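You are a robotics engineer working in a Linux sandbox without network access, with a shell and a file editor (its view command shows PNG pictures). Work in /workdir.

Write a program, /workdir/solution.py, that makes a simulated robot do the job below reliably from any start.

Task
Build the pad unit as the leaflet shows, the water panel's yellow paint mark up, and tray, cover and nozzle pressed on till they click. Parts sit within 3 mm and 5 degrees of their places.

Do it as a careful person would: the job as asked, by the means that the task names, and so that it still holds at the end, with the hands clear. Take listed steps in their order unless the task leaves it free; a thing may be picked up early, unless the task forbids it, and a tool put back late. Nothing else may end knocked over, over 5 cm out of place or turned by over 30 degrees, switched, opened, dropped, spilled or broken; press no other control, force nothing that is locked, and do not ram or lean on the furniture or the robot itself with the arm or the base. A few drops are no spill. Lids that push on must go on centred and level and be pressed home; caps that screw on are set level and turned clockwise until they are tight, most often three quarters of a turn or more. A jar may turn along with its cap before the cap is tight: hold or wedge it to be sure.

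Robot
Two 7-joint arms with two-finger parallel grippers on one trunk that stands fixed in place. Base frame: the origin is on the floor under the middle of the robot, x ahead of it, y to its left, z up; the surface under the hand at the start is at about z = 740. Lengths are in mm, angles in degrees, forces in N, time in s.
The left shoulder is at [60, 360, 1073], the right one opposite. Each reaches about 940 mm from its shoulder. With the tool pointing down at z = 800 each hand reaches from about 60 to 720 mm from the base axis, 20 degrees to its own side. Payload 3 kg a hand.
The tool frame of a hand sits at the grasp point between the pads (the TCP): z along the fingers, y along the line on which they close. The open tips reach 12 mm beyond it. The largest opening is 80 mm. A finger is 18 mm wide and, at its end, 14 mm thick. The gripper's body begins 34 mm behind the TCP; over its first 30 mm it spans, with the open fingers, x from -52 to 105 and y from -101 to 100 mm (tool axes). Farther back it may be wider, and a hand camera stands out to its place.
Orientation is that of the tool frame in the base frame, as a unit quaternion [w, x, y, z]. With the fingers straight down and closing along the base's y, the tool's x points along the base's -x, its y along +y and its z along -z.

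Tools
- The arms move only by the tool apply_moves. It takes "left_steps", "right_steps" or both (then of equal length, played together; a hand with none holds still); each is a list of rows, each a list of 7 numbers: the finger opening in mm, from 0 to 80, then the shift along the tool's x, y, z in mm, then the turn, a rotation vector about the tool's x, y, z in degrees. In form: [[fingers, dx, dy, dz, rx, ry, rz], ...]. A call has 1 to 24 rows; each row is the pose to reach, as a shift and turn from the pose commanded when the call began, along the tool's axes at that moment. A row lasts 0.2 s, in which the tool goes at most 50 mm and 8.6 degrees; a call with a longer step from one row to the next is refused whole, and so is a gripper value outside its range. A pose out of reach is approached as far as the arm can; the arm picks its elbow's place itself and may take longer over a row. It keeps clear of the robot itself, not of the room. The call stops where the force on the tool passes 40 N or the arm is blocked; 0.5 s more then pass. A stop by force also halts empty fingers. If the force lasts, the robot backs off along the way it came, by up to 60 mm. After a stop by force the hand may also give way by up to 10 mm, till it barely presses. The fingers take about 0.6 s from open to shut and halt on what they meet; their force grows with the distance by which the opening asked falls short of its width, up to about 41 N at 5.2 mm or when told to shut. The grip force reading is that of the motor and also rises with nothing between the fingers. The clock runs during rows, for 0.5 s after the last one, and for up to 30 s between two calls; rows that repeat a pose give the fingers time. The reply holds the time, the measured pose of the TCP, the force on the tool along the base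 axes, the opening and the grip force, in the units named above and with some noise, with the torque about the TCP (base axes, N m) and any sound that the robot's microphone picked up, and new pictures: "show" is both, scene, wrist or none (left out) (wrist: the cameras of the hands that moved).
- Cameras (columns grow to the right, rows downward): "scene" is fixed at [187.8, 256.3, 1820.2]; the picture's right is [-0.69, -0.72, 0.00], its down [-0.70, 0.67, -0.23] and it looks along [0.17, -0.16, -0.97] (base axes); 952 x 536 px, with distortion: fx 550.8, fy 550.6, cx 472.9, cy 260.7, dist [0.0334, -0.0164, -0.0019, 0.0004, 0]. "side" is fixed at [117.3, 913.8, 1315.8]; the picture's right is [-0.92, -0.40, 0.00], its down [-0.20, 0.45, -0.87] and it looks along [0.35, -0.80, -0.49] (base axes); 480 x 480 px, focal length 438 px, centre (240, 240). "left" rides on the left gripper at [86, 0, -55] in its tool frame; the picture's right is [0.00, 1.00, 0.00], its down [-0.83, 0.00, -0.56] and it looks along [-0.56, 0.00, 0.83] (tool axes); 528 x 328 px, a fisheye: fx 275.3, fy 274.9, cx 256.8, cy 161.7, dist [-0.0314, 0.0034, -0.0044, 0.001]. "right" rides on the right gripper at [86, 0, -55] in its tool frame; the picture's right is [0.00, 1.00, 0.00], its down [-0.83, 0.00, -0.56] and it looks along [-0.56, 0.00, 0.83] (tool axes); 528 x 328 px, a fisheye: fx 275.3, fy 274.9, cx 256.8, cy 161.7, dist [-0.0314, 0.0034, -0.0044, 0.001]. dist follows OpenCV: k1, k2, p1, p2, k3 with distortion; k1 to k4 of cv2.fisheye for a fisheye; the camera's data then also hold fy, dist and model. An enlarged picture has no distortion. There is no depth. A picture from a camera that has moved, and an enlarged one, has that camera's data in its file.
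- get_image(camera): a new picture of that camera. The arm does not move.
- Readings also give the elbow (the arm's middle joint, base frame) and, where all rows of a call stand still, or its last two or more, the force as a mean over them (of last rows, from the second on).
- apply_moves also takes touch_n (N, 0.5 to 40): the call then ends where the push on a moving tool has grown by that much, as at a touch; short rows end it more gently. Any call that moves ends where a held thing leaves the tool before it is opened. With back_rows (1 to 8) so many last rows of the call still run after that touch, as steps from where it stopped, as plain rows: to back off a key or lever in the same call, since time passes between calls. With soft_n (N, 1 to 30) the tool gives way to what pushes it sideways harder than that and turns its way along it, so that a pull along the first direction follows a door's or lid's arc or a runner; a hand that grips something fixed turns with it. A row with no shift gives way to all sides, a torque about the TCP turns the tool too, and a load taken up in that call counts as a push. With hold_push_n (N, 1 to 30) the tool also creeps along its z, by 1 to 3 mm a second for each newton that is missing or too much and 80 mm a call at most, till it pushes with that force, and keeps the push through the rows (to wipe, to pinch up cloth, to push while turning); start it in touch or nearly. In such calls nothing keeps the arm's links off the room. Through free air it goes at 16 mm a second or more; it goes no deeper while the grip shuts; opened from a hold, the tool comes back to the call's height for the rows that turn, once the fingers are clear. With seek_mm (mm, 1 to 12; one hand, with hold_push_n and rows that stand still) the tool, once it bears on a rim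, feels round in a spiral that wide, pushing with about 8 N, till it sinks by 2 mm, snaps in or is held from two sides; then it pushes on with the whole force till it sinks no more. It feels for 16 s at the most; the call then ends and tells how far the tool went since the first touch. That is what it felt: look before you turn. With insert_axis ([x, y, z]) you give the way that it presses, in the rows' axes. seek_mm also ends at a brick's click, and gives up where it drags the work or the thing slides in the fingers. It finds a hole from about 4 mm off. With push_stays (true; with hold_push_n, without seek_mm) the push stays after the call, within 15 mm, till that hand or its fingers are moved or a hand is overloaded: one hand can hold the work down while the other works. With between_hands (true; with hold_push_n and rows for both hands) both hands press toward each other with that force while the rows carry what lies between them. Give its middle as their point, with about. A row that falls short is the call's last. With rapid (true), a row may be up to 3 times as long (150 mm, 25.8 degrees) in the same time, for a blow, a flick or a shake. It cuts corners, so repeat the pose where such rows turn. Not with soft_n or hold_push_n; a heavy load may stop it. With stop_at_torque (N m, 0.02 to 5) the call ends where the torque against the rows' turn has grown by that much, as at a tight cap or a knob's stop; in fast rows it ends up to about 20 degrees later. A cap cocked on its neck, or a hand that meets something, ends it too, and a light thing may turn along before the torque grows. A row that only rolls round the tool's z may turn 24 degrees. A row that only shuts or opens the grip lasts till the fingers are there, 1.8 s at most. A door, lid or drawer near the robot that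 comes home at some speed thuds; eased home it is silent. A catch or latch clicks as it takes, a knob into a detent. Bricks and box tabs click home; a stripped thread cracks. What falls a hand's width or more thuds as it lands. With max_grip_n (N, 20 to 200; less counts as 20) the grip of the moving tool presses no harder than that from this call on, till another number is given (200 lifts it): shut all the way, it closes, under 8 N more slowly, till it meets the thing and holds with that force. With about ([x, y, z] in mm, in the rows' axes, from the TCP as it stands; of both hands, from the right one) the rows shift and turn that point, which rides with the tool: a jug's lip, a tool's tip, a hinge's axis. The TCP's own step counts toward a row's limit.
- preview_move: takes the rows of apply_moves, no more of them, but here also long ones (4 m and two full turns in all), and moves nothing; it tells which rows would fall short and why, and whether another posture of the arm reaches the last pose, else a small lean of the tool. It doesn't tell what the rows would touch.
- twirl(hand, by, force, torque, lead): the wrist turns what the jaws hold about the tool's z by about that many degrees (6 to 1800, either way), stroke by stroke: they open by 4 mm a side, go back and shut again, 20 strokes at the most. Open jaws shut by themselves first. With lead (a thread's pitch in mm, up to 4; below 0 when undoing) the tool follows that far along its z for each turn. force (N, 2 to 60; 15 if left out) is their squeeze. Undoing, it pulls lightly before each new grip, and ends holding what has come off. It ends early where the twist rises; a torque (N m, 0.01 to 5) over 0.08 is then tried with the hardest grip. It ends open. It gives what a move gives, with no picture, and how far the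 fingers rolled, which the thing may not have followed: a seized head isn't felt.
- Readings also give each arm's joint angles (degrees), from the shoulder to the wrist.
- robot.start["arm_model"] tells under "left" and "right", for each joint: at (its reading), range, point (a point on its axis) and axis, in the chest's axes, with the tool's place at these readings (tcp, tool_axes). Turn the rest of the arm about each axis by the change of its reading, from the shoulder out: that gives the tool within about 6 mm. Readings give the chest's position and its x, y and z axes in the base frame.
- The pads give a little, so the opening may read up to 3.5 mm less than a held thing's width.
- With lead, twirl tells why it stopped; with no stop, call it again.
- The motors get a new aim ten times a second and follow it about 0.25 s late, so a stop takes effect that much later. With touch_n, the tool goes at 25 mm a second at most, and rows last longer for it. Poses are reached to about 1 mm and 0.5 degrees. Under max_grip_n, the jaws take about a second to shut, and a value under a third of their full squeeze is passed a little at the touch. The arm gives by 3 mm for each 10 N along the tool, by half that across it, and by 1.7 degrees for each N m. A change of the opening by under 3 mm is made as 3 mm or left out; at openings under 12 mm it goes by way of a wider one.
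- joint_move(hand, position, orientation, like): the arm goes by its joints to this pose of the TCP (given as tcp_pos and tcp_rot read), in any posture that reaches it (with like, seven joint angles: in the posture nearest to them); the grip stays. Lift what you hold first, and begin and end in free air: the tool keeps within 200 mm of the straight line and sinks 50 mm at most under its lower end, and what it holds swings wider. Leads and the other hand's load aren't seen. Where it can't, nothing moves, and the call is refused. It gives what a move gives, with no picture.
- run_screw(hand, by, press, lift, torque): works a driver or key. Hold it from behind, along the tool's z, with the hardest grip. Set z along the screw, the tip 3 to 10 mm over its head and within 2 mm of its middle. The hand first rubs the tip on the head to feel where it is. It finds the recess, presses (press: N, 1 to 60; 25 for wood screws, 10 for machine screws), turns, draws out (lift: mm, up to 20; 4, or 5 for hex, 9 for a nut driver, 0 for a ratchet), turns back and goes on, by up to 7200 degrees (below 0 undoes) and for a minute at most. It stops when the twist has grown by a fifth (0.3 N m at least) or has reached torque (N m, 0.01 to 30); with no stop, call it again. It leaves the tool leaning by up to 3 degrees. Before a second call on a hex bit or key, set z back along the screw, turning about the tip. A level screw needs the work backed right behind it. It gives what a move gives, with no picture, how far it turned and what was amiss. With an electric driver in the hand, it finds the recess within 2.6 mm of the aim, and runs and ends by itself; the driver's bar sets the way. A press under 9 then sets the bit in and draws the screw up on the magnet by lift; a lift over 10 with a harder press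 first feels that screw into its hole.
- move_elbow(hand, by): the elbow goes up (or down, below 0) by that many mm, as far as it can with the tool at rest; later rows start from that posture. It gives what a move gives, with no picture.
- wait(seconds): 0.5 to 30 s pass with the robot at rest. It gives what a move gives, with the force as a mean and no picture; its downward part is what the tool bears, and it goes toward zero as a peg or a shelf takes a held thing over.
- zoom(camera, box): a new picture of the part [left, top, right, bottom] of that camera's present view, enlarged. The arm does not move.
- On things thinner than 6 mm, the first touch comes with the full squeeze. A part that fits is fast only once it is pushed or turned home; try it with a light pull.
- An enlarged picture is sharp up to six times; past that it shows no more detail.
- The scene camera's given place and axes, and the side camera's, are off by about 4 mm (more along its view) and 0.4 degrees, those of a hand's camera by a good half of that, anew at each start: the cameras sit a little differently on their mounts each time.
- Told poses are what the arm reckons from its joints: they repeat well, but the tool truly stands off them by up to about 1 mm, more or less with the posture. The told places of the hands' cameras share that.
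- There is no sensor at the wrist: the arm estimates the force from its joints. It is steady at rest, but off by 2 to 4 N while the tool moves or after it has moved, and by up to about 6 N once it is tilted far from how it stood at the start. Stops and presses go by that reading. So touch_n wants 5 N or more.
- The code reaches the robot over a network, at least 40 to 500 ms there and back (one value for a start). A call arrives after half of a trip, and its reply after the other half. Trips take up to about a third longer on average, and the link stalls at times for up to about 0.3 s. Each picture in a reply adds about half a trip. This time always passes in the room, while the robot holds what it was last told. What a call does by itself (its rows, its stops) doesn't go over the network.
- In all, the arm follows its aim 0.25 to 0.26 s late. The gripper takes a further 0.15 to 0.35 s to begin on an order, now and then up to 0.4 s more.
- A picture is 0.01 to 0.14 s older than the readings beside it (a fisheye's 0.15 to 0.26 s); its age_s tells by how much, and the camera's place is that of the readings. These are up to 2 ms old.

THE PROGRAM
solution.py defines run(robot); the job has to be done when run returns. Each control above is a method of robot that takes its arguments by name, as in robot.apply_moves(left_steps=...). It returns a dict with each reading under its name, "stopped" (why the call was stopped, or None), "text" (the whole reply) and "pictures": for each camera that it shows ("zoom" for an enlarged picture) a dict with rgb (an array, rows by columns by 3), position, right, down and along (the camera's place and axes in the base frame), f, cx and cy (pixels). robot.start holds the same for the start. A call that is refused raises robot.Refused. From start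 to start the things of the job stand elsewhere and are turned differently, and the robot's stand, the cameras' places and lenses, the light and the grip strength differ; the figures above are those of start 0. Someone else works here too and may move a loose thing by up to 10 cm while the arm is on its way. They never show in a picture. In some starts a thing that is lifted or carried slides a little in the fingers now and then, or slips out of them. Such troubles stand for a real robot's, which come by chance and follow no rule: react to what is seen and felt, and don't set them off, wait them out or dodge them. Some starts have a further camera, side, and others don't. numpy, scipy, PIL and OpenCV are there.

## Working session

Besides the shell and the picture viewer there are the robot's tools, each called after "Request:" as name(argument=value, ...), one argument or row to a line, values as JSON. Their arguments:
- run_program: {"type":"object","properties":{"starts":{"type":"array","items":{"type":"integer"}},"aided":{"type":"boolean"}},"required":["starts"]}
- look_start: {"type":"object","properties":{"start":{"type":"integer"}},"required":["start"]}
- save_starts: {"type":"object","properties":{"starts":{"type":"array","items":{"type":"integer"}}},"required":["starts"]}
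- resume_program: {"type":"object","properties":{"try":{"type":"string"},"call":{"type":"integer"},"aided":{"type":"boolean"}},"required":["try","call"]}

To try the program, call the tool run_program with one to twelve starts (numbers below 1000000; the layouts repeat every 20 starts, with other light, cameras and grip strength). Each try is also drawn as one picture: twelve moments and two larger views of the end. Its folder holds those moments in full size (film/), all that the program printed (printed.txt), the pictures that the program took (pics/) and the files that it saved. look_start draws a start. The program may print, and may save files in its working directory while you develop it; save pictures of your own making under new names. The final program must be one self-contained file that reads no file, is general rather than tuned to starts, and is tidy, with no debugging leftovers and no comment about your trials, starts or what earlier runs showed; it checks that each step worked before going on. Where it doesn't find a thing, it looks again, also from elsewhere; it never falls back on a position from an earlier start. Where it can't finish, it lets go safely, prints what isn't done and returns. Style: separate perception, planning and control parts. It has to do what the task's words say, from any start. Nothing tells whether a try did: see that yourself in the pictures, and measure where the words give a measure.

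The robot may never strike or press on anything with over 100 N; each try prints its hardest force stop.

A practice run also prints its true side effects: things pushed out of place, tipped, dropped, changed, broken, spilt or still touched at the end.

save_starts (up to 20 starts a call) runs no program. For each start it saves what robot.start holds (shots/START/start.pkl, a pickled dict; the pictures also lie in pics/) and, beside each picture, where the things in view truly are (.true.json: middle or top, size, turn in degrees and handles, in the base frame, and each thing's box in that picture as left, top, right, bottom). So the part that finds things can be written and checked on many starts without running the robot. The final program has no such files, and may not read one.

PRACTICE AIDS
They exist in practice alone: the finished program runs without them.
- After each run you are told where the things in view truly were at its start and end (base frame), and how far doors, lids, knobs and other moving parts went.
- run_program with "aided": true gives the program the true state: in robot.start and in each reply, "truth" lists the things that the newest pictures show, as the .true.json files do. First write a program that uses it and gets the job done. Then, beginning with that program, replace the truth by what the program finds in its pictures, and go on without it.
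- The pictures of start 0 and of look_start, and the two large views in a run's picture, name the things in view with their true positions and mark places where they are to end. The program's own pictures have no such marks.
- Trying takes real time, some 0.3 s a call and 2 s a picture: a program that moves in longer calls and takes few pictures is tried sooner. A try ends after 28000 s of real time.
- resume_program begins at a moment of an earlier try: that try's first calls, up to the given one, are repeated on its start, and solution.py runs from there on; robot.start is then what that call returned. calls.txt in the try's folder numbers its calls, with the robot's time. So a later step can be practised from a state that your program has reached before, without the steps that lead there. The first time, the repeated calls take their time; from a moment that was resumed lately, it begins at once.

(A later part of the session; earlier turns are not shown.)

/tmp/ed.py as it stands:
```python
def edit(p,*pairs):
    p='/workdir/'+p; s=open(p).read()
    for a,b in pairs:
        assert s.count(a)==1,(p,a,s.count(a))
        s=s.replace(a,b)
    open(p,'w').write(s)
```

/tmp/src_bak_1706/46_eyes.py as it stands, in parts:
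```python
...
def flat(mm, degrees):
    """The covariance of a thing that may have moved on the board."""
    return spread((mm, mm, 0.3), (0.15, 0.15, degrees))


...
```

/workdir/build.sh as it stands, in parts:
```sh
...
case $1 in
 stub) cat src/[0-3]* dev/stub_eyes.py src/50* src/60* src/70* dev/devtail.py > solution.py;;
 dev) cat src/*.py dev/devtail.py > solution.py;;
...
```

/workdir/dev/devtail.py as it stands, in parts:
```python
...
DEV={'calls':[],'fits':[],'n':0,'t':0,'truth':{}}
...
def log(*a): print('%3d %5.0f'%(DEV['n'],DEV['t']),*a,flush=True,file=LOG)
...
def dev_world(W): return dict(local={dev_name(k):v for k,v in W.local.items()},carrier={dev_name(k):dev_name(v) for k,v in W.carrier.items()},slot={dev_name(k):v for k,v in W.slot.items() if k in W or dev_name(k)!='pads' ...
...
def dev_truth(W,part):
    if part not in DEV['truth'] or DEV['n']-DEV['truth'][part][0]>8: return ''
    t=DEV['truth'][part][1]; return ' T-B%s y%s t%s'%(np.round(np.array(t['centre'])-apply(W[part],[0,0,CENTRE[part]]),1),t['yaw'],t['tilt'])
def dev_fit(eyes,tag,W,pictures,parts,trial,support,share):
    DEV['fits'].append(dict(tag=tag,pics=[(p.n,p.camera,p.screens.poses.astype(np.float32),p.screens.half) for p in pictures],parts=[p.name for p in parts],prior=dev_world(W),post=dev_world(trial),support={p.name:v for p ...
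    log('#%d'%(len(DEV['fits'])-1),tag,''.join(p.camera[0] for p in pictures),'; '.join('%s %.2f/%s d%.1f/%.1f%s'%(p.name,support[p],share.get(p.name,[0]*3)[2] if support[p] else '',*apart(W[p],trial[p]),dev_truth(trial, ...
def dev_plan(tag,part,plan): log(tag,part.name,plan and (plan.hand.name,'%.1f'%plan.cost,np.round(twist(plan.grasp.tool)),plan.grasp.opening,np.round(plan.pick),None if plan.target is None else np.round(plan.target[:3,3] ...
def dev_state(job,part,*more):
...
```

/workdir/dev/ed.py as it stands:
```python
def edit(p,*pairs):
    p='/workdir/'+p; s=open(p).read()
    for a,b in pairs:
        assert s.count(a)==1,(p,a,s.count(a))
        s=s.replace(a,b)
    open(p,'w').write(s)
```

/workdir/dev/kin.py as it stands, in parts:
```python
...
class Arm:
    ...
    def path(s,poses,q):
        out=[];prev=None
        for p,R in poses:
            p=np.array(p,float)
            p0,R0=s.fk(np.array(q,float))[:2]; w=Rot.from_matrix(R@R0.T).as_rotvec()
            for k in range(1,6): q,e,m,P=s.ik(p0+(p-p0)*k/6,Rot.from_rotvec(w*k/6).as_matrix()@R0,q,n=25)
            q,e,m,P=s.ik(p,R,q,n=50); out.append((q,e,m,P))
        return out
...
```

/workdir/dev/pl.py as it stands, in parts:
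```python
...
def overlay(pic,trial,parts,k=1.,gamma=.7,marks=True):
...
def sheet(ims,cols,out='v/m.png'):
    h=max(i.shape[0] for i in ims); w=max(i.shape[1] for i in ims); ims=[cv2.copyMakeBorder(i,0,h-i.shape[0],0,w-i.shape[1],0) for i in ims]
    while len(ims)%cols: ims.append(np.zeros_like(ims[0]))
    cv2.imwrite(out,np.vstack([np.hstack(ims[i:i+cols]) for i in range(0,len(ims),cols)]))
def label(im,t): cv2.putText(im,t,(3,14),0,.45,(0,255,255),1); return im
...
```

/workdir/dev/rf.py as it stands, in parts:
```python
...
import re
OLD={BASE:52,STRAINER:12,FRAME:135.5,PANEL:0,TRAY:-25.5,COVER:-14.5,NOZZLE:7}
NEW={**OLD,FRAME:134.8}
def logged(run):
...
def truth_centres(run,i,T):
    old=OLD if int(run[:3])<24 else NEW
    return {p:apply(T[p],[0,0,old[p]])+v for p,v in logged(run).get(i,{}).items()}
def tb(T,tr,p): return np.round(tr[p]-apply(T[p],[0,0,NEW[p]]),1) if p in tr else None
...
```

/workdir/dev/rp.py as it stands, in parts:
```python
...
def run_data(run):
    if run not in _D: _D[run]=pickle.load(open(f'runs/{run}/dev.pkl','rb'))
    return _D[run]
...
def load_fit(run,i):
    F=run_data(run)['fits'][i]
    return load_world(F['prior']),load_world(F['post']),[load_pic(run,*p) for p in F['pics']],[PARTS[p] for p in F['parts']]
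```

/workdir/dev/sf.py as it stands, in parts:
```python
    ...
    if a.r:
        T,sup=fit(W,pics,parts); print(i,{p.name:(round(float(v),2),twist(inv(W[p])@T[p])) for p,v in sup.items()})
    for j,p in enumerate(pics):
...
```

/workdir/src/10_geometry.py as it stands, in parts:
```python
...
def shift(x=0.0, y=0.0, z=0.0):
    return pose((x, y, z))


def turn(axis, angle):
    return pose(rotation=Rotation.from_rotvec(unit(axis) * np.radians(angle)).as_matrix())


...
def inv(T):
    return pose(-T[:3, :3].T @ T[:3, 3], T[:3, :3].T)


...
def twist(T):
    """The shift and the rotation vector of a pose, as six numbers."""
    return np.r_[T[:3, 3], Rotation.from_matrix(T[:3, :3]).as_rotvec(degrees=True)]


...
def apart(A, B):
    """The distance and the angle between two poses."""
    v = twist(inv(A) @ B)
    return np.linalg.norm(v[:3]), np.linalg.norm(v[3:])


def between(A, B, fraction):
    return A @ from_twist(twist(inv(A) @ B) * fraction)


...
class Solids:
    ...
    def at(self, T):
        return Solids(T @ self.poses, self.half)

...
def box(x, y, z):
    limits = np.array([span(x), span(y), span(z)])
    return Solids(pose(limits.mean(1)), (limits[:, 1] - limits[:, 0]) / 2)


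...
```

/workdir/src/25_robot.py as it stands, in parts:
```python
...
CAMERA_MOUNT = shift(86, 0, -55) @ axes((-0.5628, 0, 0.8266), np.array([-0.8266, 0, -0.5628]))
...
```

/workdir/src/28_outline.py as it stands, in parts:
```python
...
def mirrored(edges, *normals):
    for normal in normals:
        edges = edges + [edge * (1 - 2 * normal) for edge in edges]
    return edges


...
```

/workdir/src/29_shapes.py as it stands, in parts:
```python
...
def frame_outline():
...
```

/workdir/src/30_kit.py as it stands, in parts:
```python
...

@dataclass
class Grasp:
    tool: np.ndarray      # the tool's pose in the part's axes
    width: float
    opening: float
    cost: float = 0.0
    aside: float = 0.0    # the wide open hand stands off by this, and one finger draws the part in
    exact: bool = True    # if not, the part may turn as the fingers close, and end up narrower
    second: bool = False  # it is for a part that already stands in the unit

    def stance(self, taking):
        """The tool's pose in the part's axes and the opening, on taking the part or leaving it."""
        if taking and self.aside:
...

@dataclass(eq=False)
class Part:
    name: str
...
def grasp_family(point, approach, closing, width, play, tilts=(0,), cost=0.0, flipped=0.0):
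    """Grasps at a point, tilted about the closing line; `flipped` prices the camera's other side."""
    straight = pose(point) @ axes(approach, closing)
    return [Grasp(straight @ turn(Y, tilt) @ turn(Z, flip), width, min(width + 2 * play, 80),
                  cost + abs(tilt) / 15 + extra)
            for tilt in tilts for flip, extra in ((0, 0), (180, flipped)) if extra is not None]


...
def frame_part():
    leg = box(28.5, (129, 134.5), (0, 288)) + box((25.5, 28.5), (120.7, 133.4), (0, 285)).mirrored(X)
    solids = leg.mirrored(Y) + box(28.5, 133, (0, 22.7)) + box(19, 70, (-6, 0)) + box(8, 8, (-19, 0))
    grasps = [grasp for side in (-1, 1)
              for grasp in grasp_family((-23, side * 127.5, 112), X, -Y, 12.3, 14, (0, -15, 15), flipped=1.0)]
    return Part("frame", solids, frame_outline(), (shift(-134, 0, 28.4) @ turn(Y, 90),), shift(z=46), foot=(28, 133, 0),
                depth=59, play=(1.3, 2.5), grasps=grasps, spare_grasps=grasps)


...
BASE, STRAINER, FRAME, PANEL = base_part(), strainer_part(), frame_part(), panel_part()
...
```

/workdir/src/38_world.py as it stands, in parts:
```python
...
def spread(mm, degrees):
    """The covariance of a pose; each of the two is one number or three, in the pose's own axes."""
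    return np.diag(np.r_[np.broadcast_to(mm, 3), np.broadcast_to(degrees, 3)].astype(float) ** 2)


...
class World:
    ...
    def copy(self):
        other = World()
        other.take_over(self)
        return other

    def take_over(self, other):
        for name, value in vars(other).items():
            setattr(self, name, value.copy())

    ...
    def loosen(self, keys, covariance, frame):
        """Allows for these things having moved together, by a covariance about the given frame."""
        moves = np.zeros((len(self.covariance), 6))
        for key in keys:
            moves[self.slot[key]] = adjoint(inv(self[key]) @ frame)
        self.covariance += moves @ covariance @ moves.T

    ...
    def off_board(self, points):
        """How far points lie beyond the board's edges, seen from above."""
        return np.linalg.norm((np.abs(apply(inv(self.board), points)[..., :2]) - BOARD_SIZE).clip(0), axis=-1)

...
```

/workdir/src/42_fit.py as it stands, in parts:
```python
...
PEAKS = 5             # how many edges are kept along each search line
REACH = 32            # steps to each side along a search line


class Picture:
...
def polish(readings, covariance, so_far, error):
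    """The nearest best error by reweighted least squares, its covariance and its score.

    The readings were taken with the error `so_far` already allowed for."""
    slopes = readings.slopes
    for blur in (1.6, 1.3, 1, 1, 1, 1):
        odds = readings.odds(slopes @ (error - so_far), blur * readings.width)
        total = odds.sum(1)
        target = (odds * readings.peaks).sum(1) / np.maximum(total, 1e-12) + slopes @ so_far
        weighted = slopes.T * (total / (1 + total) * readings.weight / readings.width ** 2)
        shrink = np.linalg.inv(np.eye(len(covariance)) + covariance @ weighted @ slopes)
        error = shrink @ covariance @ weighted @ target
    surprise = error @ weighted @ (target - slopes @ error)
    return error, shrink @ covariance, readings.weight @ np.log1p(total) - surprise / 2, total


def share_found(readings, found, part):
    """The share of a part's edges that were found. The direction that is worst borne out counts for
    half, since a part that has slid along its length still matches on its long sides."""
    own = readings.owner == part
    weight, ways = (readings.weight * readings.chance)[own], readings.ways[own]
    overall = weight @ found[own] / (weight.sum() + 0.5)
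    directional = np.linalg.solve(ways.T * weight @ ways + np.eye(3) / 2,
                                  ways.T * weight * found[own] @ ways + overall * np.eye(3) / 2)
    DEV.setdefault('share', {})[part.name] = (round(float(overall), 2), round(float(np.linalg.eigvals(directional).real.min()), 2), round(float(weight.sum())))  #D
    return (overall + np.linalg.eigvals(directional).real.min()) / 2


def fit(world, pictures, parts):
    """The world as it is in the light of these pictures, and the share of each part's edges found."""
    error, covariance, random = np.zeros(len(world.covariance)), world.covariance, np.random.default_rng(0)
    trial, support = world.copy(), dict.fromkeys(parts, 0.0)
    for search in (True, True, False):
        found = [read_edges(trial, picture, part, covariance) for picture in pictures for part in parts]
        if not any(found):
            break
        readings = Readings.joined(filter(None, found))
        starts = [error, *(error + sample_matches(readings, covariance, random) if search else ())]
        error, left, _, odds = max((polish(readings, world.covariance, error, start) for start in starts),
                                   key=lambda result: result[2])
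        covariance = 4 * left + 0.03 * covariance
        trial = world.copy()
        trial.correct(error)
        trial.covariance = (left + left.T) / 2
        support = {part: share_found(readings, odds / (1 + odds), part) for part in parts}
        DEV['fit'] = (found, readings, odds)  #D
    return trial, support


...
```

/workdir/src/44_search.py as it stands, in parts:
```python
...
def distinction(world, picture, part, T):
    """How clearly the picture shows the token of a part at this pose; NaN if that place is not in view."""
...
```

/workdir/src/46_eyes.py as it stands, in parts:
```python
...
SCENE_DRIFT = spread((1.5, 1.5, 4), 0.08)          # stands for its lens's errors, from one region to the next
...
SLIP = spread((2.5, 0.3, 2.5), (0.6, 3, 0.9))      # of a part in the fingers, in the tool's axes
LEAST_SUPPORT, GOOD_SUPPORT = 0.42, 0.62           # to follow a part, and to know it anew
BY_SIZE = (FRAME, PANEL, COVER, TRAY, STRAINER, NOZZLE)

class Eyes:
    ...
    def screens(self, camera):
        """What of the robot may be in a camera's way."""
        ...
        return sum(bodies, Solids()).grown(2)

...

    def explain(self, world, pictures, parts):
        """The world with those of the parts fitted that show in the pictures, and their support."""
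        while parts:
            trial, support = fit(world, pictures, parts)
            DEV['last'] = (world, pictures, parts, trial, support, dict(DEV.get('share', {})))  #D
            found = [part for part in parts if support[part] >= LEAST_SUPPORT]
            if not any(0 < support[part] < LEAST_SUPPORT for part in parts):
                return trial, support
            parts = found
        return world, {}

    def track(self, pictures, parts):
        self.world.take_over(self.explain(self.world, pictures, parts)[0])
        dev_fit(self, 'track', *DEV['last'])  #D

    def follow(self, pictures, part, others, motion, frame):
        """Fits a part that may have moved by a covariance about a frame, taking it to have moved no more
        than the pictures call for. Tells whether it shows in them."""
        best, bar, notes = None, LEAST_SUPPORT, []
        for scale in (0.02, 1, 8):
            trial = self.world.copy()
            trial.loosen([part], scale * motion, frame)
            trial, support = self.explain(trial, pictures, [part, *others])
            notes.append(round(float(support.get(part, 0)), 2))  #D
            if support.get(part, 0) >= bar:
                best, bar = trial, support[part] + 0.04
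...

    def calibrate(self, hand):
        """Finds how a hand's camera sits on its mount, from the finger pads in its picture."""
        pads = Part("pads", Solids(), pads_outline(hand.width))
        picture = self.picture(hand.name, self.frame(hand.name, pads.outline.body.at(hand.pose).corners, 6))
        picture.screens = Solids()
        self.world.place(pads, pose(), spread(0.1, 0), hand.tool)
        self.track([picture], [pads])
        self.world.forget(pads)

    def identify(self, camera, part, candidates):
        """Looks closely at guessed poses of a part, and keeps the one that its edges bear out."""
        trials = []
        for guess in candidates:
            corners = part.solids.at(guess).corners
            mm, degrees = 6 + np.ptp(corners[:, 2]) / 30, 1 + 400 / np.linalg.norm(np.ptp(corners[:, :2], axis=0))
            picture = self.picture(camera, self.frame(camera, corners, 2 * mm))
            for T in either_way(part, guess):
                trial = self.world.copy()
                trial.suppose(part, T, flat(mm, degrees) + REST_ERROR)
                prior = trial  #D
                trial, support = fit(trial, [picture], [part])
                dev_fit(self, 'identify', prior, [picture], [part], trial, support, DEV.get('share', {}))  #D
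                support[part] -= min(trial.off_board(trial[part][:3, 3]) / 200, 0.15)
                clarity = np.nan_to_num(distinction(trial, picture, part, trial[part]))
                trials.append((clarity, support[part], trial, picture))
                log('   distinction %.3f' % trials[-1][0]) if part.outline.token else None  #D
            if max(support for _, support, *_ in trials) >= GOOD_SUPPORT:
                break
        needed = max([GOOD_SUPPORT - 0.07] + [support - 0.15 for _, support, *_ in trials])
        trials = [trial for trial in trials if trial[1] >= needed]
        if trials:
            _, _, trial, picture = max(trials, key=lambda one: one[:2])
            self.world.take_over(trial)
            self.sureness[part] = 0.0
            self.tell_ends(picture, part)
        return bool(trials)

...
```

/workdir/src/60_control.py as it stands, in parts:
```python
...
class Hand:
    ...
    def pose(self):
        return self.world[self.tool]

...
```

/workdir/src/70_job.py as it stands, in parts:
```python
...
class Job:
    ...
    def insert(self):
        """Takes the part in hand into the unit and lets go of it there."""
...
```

View /workdir/v/m.png

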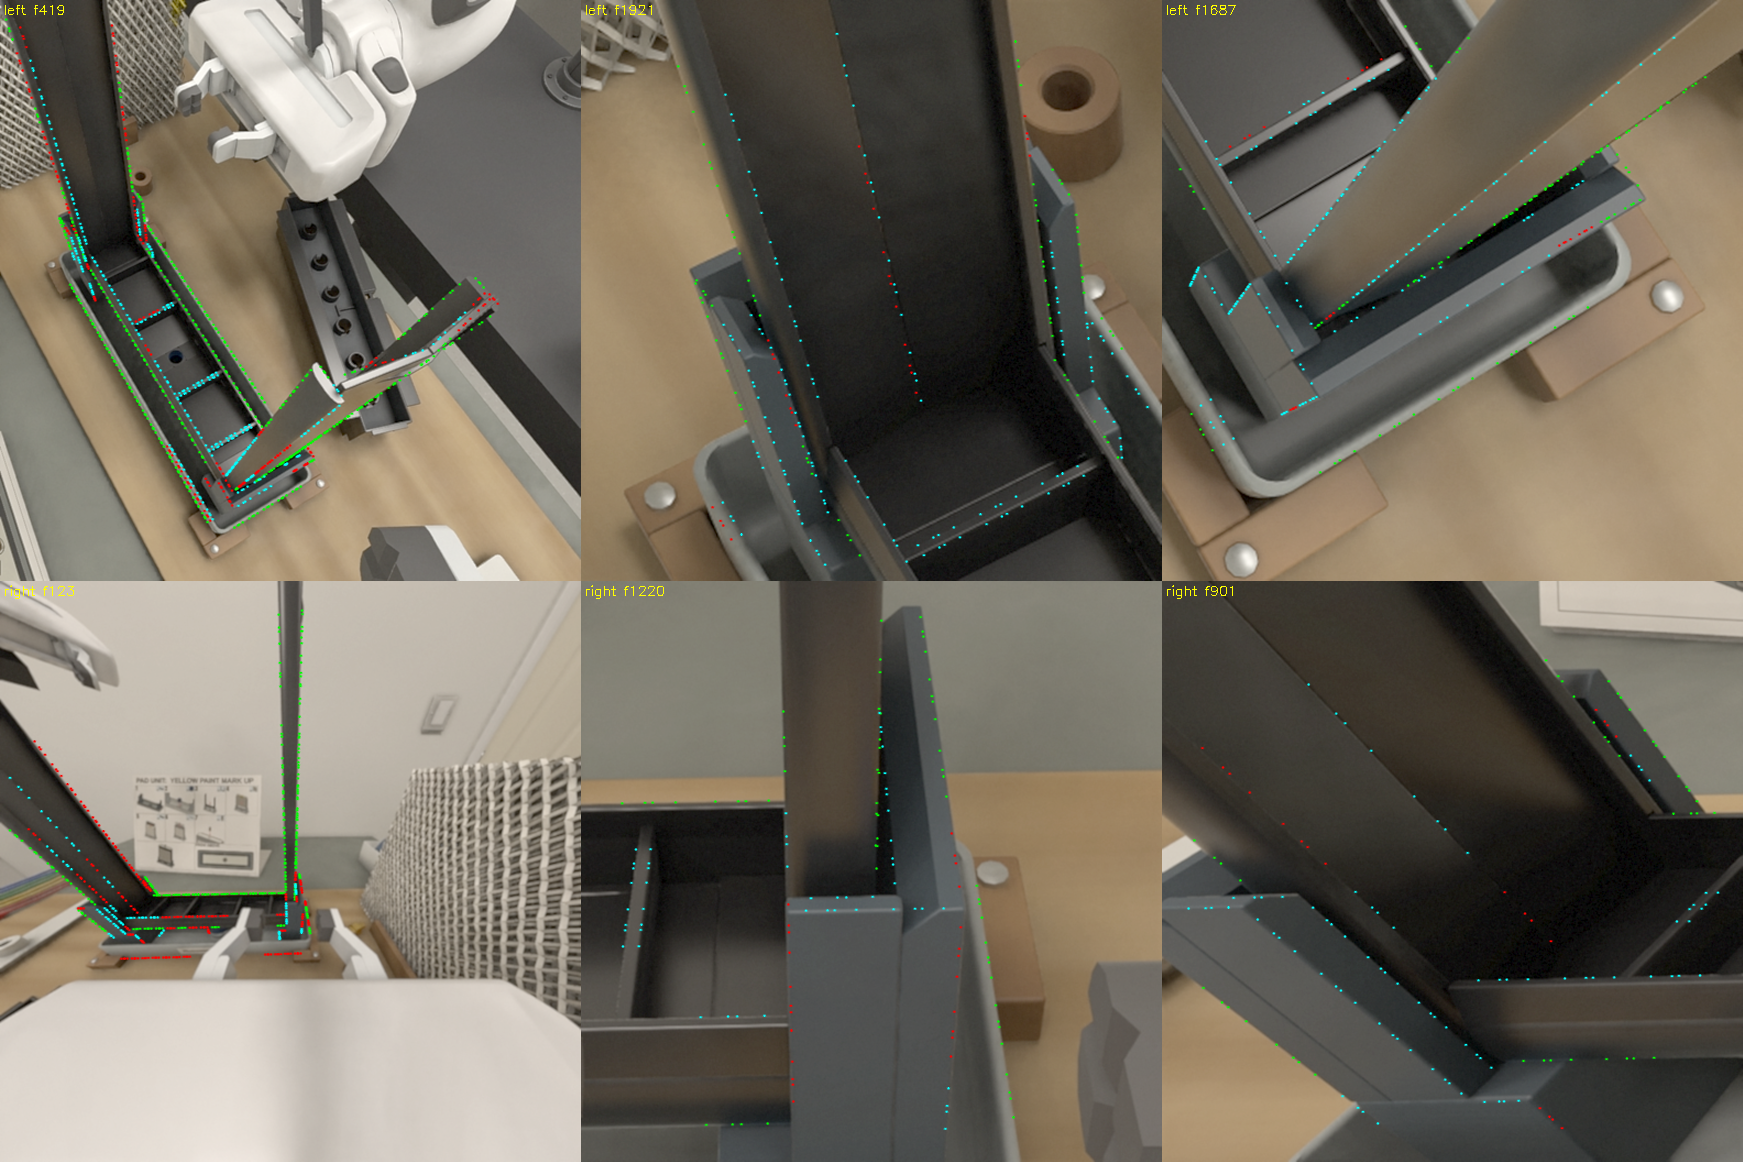

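```bash
cd /workdir && export OMP_NUM_THREADS=1 && python - <<'E'
import sys; sys.path.insert(0,'dev')
from ed import edit
edit('src/30_kit.py',('@dataclass(eq=False)\nclass Part:','@dataclass(eq=False, repr=False)\nclass Part:'),
 ('''    leg = box(28.5, (129, 134.5), (0, 288)) + box((25.5, 28.5), (120.7, 133.4), (0, 285)).mirrored(X)
    solids = leg.mirrored(Y) + box(28.5, 133, (0, 22.7)) + box(19, 70, (-6, 0)) + box(8, 8, (-19, 0))
    grasps = [grasp for side in (-1, 1)
              for grasp in grasp_family((-23, side * 127.5, 112), X, -Y, 12.3, 14, (0, -15, 15), flipped=1.0)]
    return Part("frame", solids, frame_outline(), (shift(-134, 0, 28.4) @ turn(Y, 90),), shift(z=46), foot=(28, 133, 0),
                depth=59, play=(1.3, 2.5), grasps=grasps, spare_grasps=grasps)''',
'''    leg = box(28.5, (129.5, 136), (-1, 289.3)) + box((24.5, 28.5), (122, 134.5), (-1, 285.5)).mirrored(X)
    solids = leg.mirrored(Y) + box(28.5, 133, (-1, 22)) + box(19, 70, (-7, 0)) + box(8, 8, (-20, 0))
    grasps = [grasp for side in (-1, 1)
              for grasp in grasp_family((-23, side * 128.3, 112), X, -Y, 12.3, 14, (0, -15, 15), flipped=1.0)]
    return Part("frame", solids, frame_outline(), (shift(-135, 0, 28.4) @ turn(Y, 90),), shift(z=46), foot=(28, 135, -1),
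                depth=60, play=(1.2, 1.2), grasps=grasps, spare_grasps=grasps)'''))
edit('src/42_fit.py',
('''    """The nearest best error by reweighted least squares, its covariance and its score.
''','''    """The nearest best error by reweighted least squares, its covariance, and the evidence for it: the
    logarithm of how much likelier the readings are with the outlines there than with nothing there.
'''),
('''    return error, shrink @ covariance, readings.weight @ np.log1p(total) - surprise / 2, total
''','''    evidence = readings.weight @ np.log((1 + total) * (1 - readings.chance)) + (np.linalg.slogdet(shrink)[1] - surprise) / 2
    return error, shrink @ covariance, evidence, total
'''),
('''def fit(world, pictures, parts):
    """The world as it is in the light of these pictures, and the share of each part's edges found."""
    error, covariance, random = np.zeros(len(world.covariance)), world.covariance, np.random.default_rng(0)
    trial, support = world.copy(), dict.fromkeys(parts, 0.0)
''','''@dataclass
class Fit:
    world: World          # as it is in the light of some pictures
    support: dict         # for each part, the share of its edges that were found
    evidence: float = 0.0


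def fit(world, pictures, parts):
    """Fits the outlines of these parts to the pictures."""
    error, covariance, random = np.zeros(len(world.covariance)), world.covariance, np.random.default_rng(0)
    trial, support, evidence = world.copy(), dict.fromkeys(parts, 0.0), 0.0
'''),
('''        error, left, _, odds = max((polish(readings, world.covariance, error, start) for start in starts),
                                   key=lambda result: result[2])''','''        error, left, evidence, odds = max((polish(readings, world.covariance, error, start) for start in starts),
                                          key=lambda result: result[2])'''),
('''    return trial, support


def foresee''','''    return Fit(trial, support, evidence)


def explain(world, pictures, parts):
    """A fit of those of the parts that show in the pictures."""
    result = fit(world, pictures, parts)
    if any(0 < share < LEAST_SUPPORT for share in result.support.values()):
        rest = explain(world, pictures, [part for part in parts if result.support[part] >= LEAST_SUPPORT])
        DEV['rejected'] = result  #D
        return replace(rest, support={**dict.fromkeys(parts, 0.0), **rest.support})
    return result


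def follow(world, pictures, part, others, motion, frame):
    """Fits a part that may have moved by a covariance about a frame, taking it to have moved no more than
    the pictures call for. Gives None if it does not show in them."""
    results = []
    for scale, doubt in ((0.02, 0), (1, 3), (8, 6)):
        trial = world.copy()
        trial.loosen([part], scale * motion, frame)
        result = explain(trial, pictures, [part, *others])
        results.append(replace(result, evidence=result.evidence - doubt))
    DEV['follow'] = results  #D
    return max((result for result in results if result.support[part]), key=lambda result: result.evidence, default=None)


def foresee'''),
('''REACH = 32            # steps to each side along a search line
''','''REACH = 32            # steps to each side along a search line
LEAST_SUPPORT, GOOD_SUPPORT = 0.42, 0.62           # to follow a part, and to know it anew
'''),
("""    DEV.setdefault('share', {})[part.name] = (round(float(overall), 2), round(float(np.linalg.eigvals(directional).real.min()), 2), round(float(weight.sum())))  #D
""",""))
s=open('src/46_eyes.py').read()
a=s.index('    def explain('); b=s.index('    def calibrate(')
s=s[:a]+'''    def track(self, pictures, parts):
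        result = explain(self.world, pictures, parts)
        dev_fit(self, 'track', self.world, pictures, parts, result)  #D
        self.world.take_over(result.world)

    def follow(self, pictures, part, others, motion, frame):
        """Brings a part up to date that may have moved. Tells whether it shows in the pictures."""
        result = follow(self.world, pictures, part, others, motion, frame)
        dev_fit(self, 'follow', self.world, pictures, [part, *others], result, motion, frame)  #D
        if result:
            self.world.take_over(result.world)
        return bool(result)

'''+s[b:]
s=s.replace("LEAST_SUPPORT, GOOD_SUPPORT = 0.42, 0.62           # to follow a part, and to know it anew\n","")
open('src/46_eyes.py','w').write(s)
edit('src/46_eyes.py',('''                prior = trial  #D
                trial, support = fit(trial, [picture], [part])
                dev_fit(self, 'identify', prior, [picture], [part], trial, support, DEV.get('share', {}))  #D
                support[part] -= min(trial.off_board(trial[part][:3, 3]) / 200, 0.15)
                clarity = np.nan_to_num(distinction(trial, picture, part, trial[part]))
                trials.append((clarity, support[part], trial, picture))
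''','''                result = fit(trial, [picture], [part])
                dev_fit(self, 'identify', trial, [picture], [part], result)  #D
                place = result.world[part]
                support = result.support[part] - min(result.world.off_board(place[:3, 3]) / 200, 0.15)
                trials.append((np.nan_to_num(distinction(result.world, picture, part, place)), support, result.world, picture))
'''))
s=open('dev/devtail.py').read()
a=s.index('def dev_fit('); b=s.index('def dev_plan(')
s=s[:a]+'''def dev_fit(eyes,tag,W,pictures,parts,result,motion=None,frame=None):
    if tag=='follow':
        tag+=' '+','.join('%.2f:%.0f'%(r.support[parts[0]],r.evidence)+'*'*(r is result) for r in DEV['follow'])
        if not result: result=DEV.get('rejected') or DEV['follow'][-1]; tag+=' NONE'
    DEV['rejected']=None
    trial=result.world; support={p:result.support.get(p,0) for p in parts}
    DEV['fits'].append(dict(tag=tag,motion=motion,frame=frame,pics=[(p.n,p.camera,p.screens.poses.astype(np.float32),p.screens.half) for p in pictures],parts=[p.name for p in parts],prior=dev_world(W),post=dev_world(trial),support={p.name:v for p,v in support.items()},widths={h.name:h.width for h in eyes.hands}))
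    log('#%d'%(len(DEV['fits'])-1),tag,''.join(p.camera[0] for p in pictures),'; '.join('%s %.2f d%.1f/%.1f%s'%(p.name,support[p],*apart(W[p],trial[p]),dev_truth(trial,p)) for p in parts))
'''+s[b:]
open('dev/devtail.py','w').write(s.replace('FRAME:135.5','FRAME:134.8'))
s=open('dev/sf.py').read()
open('dev/sf.py','w').write(s.replace("T,sup=fit(W,pics,parts); print","R=fit(W,pics,parts) if run_data(a.run)['fits'][int(i)].get('motion') is None else follow(W,pics,parts[0],parts[1:],*(run_data(a.run)['fits'][int(i)][k] for k in('motion','frame'))); T,sup=R.world,R.support; print"))
E
cat > dev/chain.py <<'E'
# chain.py run first last : replays the logged fits with the present estimator, carrying the differences along
import sys; _m=__name__; __name__='x'
exec(open('/workdir/dev/rf.py').read())
exec('\n'.join(l for l in open('src/46_eyes.py').read().split('class Eyes')[0].split('\n')))
def unloosened(F,W,parts):
    if F.get('motion') is not None: return F['motion'],F['frame']
    if not F['tag'].startswith('follow'): return None,None
    notes=eval(F['tag'][6:]); bar=.42; k=2
    for j,n in enumerate(notes):
        if n>=bar-.001: k=j; bar=n+.04
    p=parts[0]; held=W.carrier[p] in('left tool','right tool')
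    motion,frame=(SLIP,W[W.carrier[p]]) if held else (flat(3,2),p.solids.at(W[p]).middle) if len(parts)==1 else (spread(2,1),W[p])
    W.loosen([p],-(.02,1,8)[k]*motion*.999,frame); return motion,frame
def chain(run,first,last,only=None,quiet=False):
    old=new=None; out={}
    for i in range(first,min(last+1,len(run_data(run)['fits']))):
        F=run_data(run)['fits'][i]
        if F['tag'] in('identify','tour') or 'pads' in F['parts'] or (only and F['parts'][0] not in only): continue
        W,T,pics,parts=load_fit(run,i); tr=truth_centres(run,i,T); motion,frame=unloosened(F,W,parts)
        if old:
            L=W.copy()
            for k in [k for k in W.slot if k in W and k in old]:
                if W.carrier[k]==old.carrier[k] and np.less(apart(W.local[k],old.local[k]),(.01,.01) if isinstance(k,Part) and k is not FRAME else (2,1)).all():
                    d=inv(old.local[k])@new.local[k]
                    if 'tool' in str(k): d=between(pose(),d,np.clip(np.linalg.norm(twist(W.local[k]))/max(np.linalg.norm(twist(old.local[k])),1e-6),0,1))
                    W.local[k]=W.local[k]@d
            for k in W.parts:
                if k in old and W.carrier[k]!=old.carrier[k] and k not in W.mounted and 'tool' in str(old.carrier[k]):
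                    W.local[k]=W.local[k]@inv(old[k])@new[k]
                if k in old and 'tool' in str(W.carrier[k]) and old.carrier[k] is BASE:
                    W.local[k]=W.local[k]@between(pose(),inv(old[k])@new[k],0)
        R=explain(W,pics,parts) if motion is None else follow(W,pics,parts[0],parts[1:],motion,frame)
        T2=R.world if R else W; p=parts[0]; old,new=T,T2; out[i]=(W,T2,pics,parts,tr)
        if not quiet: print(i,p.name,'held' if 'tool' in str(W.carrier[p]) else '    ',''.join(q.camera[0] for q in pics).ljust(9),
          ' '.join('%.2f:%3.0f'%(r.support[p],r.evidence)+' *'[r is R] for r in DEV['follow']) if motion is not None else '',tb(T,tr,p),'->',tb(T2,tr,p),'d%.1f/%.1f'%apart(W[p],T2[p]),*[tb(T2,tr,q) for q in parts[1:2]],flush=True)
    return out
if _m=='__main__': chain(sys.argv[1],int(sys.argv[2]),int(sys.argv[3]),sys.argv[4:])
E
(python dev/chain.py 023_start20 40 61 frame > /tmp/o1 2>&1 &  python dev/chain.py 022_start26 32 49 frame > /tmp/o2 2>&1; wait); cat /tmp/o1 /tmp/o2 | cut -c1-200
```

```text
40 frame      r         0.80: 11* 0.83:  7  0.83:  2  [ 1.   1.2 -1.3] -> [ 0.4  0.6 -1.6] d1.8/0.2
41 frame      r         0.55:  1* 0.73: -3  0.74: -8  [ 5.4  1.6 -1.3] -> [ 0.3  0.7 -1.7] d0.3/0.1
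42 frame      r         0.74: 11* 0.74:  4  0.74: -2  [ 2.5  1.1 -1.3] -> [ 0.9  0.3 -1.7] d0.7/0.1
43 frame      r         0.77:  2* 0.82: -3  0.74: -9  [ 2.9  1.4 -1.3] -> [ 1.1  0.5 -1.7] d0.3/0.2
44 frame held r         0.93:  7* 0.93:  2  0.93: -4  [ 3.8  2.  -0.2] -> [ 3.   1.  -0.4] d2.3/0.6
45 frame held r         0.88: 10* 0.88:  5  0.88: -3  [-0.5  0.9  4. ] -> [ 1.  -0.4  2.5] d1.9/0.6 [ 1.  -0.7 -0.8]
46 frame held lllrsss   0.62:  6* 0.63: -0  0.56:-39  [1.1 1.7 6.5] -> [1.7 0.  2.8] d0.5/0.4 [ 0.9 -0.8 -0.8]
47 frame held lllrsss   0.66: 21* 0.70: 13  0.65:  1  [1.1 1.6 6.5] -> [ 1.5 -0.3  3.6] d0.8/0.2 [ 1.  -0.8 -0.8]
src/42_fit.py:113: RuntimeWarning: invalid value encountered in sqrt
  reach = 3 * np.sqrt((slopes @ covariance * slopes).sum(1)) + 5
src/42_fit.py:132: RuntimeWarning: divide by zero encountered in divide
  clutter = ((strength * near).sum(1) + 0.6) / near.sum(1) / step
src/42_fit.py:150: RuntimeWarning: invalid value encountered in sqrt
  odds = np.c_[readings.odds(moved, np.sqrt(variance), row), np.ones(count)].cumsum(1)
Traceback (most recent call last):
  File "/workdir/dev/chain.py", line 37, in <module>
    if _m=='__main__': chain(sys.argv[1],int(sys.argv[2]),int(sys.argv[3]),sys.argv[4:])
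                       ~~~~~^^^^^^^^^^^^^^^^^^^^^^^^^^^^^^^^^^^^^^^^^^^^^^^^^^^^^^^^^^^^
  File "/workdir/dev/chain.py", line 32, in chain
    R=explain(W,pics,parts) if motion is None else follow(W,pics,parts[0],parts[1:],motion,frame)
                                                   ~~~~~~^^^^^^^^^^^^^^^^^^^^^^^^^^^^^^^^^^^^^^^^
  File "src/42_fit.py", line 237, in follow
    result = explain(trial, pictures, [part, *others])
  File "src/42_fit.py", line 222, in explain
    result = fit(world, pictures, parts)
  File "src/42_fit.py", line 208, in fit
    starts = [error, *(error + sample_matches(readings, covariance, random) if search else ())]
                               ~~~~~~~~~~~~~~^^^^^^^^^^^^^^^^^^^^^^^^^^^^^^
  File "src/42_fit.py", line 151, in sample_matches
    choice = (odds < random.uniform(0, odds[:, -1])[:, None]).sum(1)
                     ~~~~~~~~~~~~~~^^^^^^^^^^^^^^^^
  File "numpy/random/_generator.pyx", line 1111, in numpy.random._generator.Generator.uniform
OverflowError: Range exceeds valid bounds
32 frame      r         0.80:  9* 0.80:  4  0.80: -2  [ 1.7  1.  -1.9] -> [ 1.7  0.5 -1.7] d1.3/0.1
33 frame      r         0.54:  1* 0.70: -4  0.71: -9  [ 7.1  1.3 -1.9] -> [ 1.8  0.6 -1.8] d0.3/0.1
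34 frame      r         0.77:  9* 0.77:  2  0.77: -4  [ 1.1  1.1 -1.9] -> [ 1.2  0.7 -1.7] d0.8/0.2
35 frame      r         0.49:  0* 0.69: -5  0.68:-10  [ 6.   1.3 -2. ] -> [ 1.4  0.6 -1.8] d0.3/0.1
36 frame      r         0.79: 11* 0.79:  3  0.79: -3  [ 2.3  1.5 -2. ] -> [ 1.9  0.5 -1.8] d0.6/0.1
src/42_fit.py:113: RuntimeWarning: invalid value encountered in sqrt
  reach = 3 * np.sqrt((slopes @ covariance * slopes).sum(1)) + 5
src/42_fit.py:132: RuntimeWarning: divide by zero encountered in divide
  clutter = ((strength * near).sum(1) + 0.6) / near.sum(1) / step
src/42_fit.py:150: RuntimeWarning: invalid value encountered in sqrt
  odds = np.c_[readings.odds(moved, np.sqrt(variance), row), np.ones(count)].cumsum(1)
Traceback (most recent call last):
  File "/workdir/dev/chain.py", line 37, in <module>
    if _m=='__main__': chain(sys.argv[1],int(sys.argv[2]),int(sys.argv[3]),sys.argv[4:])
                       ~~~~~^^^^^^^^^^^^^^^^^^^^^^^^^^^^^^^^^^^^^^^^^^^^^^^^^^^^^^^^^^^^
  File "/workdir/dev/chain.py", line 32, in chain
    R=explain(W,pics,parts) if motion is None else follow(W,pics,parts[0],parts[1:],motion,frame)
                                                   ~~~~~~^^^^^^^^^^^^^^^^^^^^^^^^^^^^^^^^^^^^^^^^
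  File "src/42_fit.py", line 237, in follow
    result = explain(trial, pictures, [part, *others])
  File "src/42_fit.py", line 222, in explain
    result = fit(world, pictures, parts)
  File "src/42_fit.py", line 208, in fit
    starts = [error, *(error + sample_matches(readings, covariance, random) if search else ())]
                               ~~~~~~~~~~~~~~^^^^^^^^^^^^^^^^^^^^^^^^^^^^^^
  File "src/42_fit.py", line 151, in sample_matches
    choice = (odds < random.uniform(0, odds[:, -1])[:, None]).sum(1)
                     ~~~~~~~~~~~~~~^^^^^^^^^^^^^^^^
  File "numpy/random/_generator.pyx", line 1111, in numpy.random._generator.Generator.uniform
OverflowError: Range exceeds valid bounds
```

```bash
cd /workdir && export OMP_NUM_THREADS=1 && python - <<'E'
import sys; sys.path.insert(0,'dev')
from ed import edit
edit('dev/chain.py',("    W.loosen([p],-(.02,1,8)[k]*motion*.999,frame); return motion,frame",
"""    for k in range(k,-1,-1):
        V=W.copy(); V.loosen([p],-(.02,1,8)[k]*motion*.99,frame)
        if np.linalg.eigvalsh(V.covariance).min()>-1e-3: break
    else: V=W
    e,v=np.linalg.eigh(V.covariance); W.covariance=v*e.clip(0)@v.T; return motion,frame"""))
E
cat > /tmp/t2.py <<'E'
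__name__='x'; exec(open('/workdir/dev/chain.py').read())
O=chain('023_start20',40,47,['frame'],True)
W,T,pics,parts,tr=O[47]
print(tb(T,tr,FRAME), twist(T.local['left']),twist(inv(CAMERA_MOUNT)@T.local['left']),twist(inv(CAMERA_MOUNT)@T.local['right']),twist(T.local['left tool']),twist(T.local['right tool']))
ims=[label(overlay(p,T,parts,1.1*528/max(p.size),.6),f'{p.camera} f{p.f:.0f}') for p in pics[:6]]
sheet(ims,3)
E
python /tmp/t2.py
```

```text
[ 1.6 -0.4  2.2] [ 82.63  -0.93 -53.51 -26.81 -26.58  87.  ] [-0.93  1.94  3.13  0.16  0.16 -0.05] [-0.2   0.69 -3.44  0.09  0.31 -0.11] [-0.9   0.31  1.04  0.03 -0.01 -0.06] [ 0.47 -0.43  0.33 -0.07  0.03 -0.02]
```

View /workdir/v/m.png

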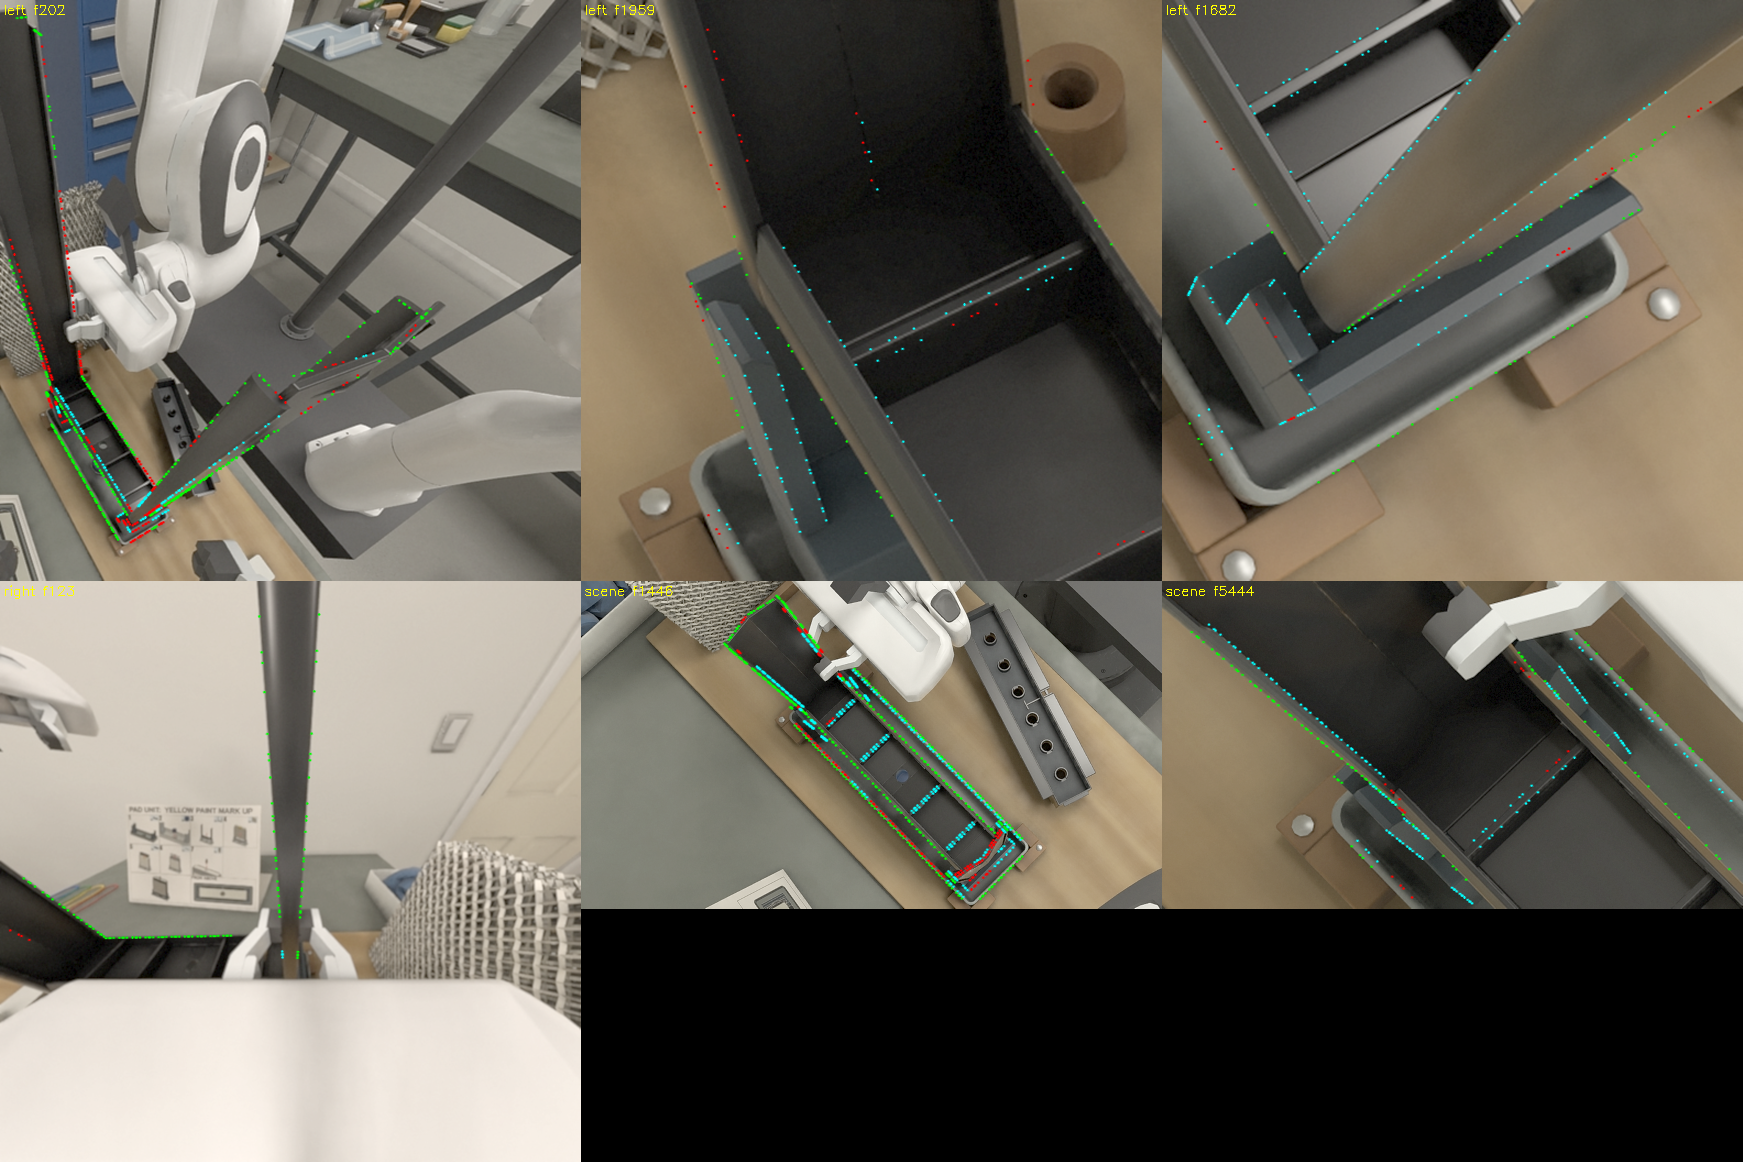

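```bash
cd /workdir && export OMP_NUM_THREADS=1 && cat > /tmp/t2.py <<'E'
__name__='x'; exec(open('/workdir/dev/chain.py').read())
run=sys.argv[1]
for i in map(int,sys.argv[2:]):
    W,T,pics,parts=load_fit(run,i); tr=truth_centres(run,i,T)
    row=[]
    for dz in (-5,-3,-1.5,-.5,.5,2):
        V=T.copy(); h=V.carrier[FRAME]
        for k in('left','right'): V.covariance[V.slot[k],V.slot[k]]+=spread(.5,.08)
        V.loosen([BASE],flat(1,.2),V[BASE]); V.loosen(['scene'],SCENE_DRIFT,V['scene'])
        P=shift(z=tb(T,tr,FRAME)[2]+dz)@V[FRAME]
        V.place(FRAME,inv(V[BASE])@P,spread((1.5,1.5,.01),.5),BASE); 
        V.local[FRAME]=V.local[FRAME]; 
        R=fit(V,pics,parts); row.append('%.1f: %.2f %3.0f'%(-tb(R.world,tr,FRAME)[2],R.support[FRAME],R.evidence))
    print(run,i,' | '.join(row),flush=True)
E
(python /tmp/t2.py 023_start20 46 47 48 53 > /tmp/o1 2>&1 &  python /tmp/t2.py 022_start26 40 41 43 47 > /tmp/o2 2>&1; wait); cat /tmp/o1 /tmp/o2 | cut -c1-200
```

```text
023_start20 46 -4.9: 0.64  20 | -3.0: 0.70  10 | -1.5: 0.70  19 | -0.5: 0.73  14 | 0.4: 0.73   9 | 1.8: 0.74  -3
023_start20 47 -5.0: 0.60  -1 | -3.0: 0.68  17 | -1.5: 0.69  16 | -0.5: 0.72  11 | 0.4: 0.62 -16 | 1.9: 0.72  -2
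023_start20 48 -4.9: 0.69  27 | -3.0: 0.64  29 | -1.4: 0.74  31 | -0.5: 0.73  27 | 0.5: 0.74  26 | 2.0: 0.73  14
023_start20 53 -4.9: 0.66  13 | -3.0: 0.67  15 | -1.5: 0.67  16 | -0.5: 0.66  -4 | 0.5: 0.69  10 | 1.9: 0.69   0
022_start26 40 -4.9: 0.62  11 | -3.0: 0.60  14 | -1.4: 0.74  11 | -0.5: 0.73  12 | 0.4: 0.73   9 | 1.8: 0.73   4
022_start26 41 -5.0: 0.66   8 | -3.0: 0.65   9 | -1.6: 0.65   7 | -0.5: 0.70   7 | 0.4: 0.69   6 | 1.8: 0.69  -9
022_start26 43 -5.0: 0.62   5 | -3.0: 0.63   6 | -1.5: 0.62   6 | -0.5: 0.71   6 | 0.5: 0.71   2 | 1.9: 0.71  -6
022_start26 47 -4.9: 0.71  44 | -3.0: 0.73  34 | -1.5: 0.71  31 | -0.5: 0.70  24 | 0.5: 0.71  22 | 1.9: 0.70   7
```

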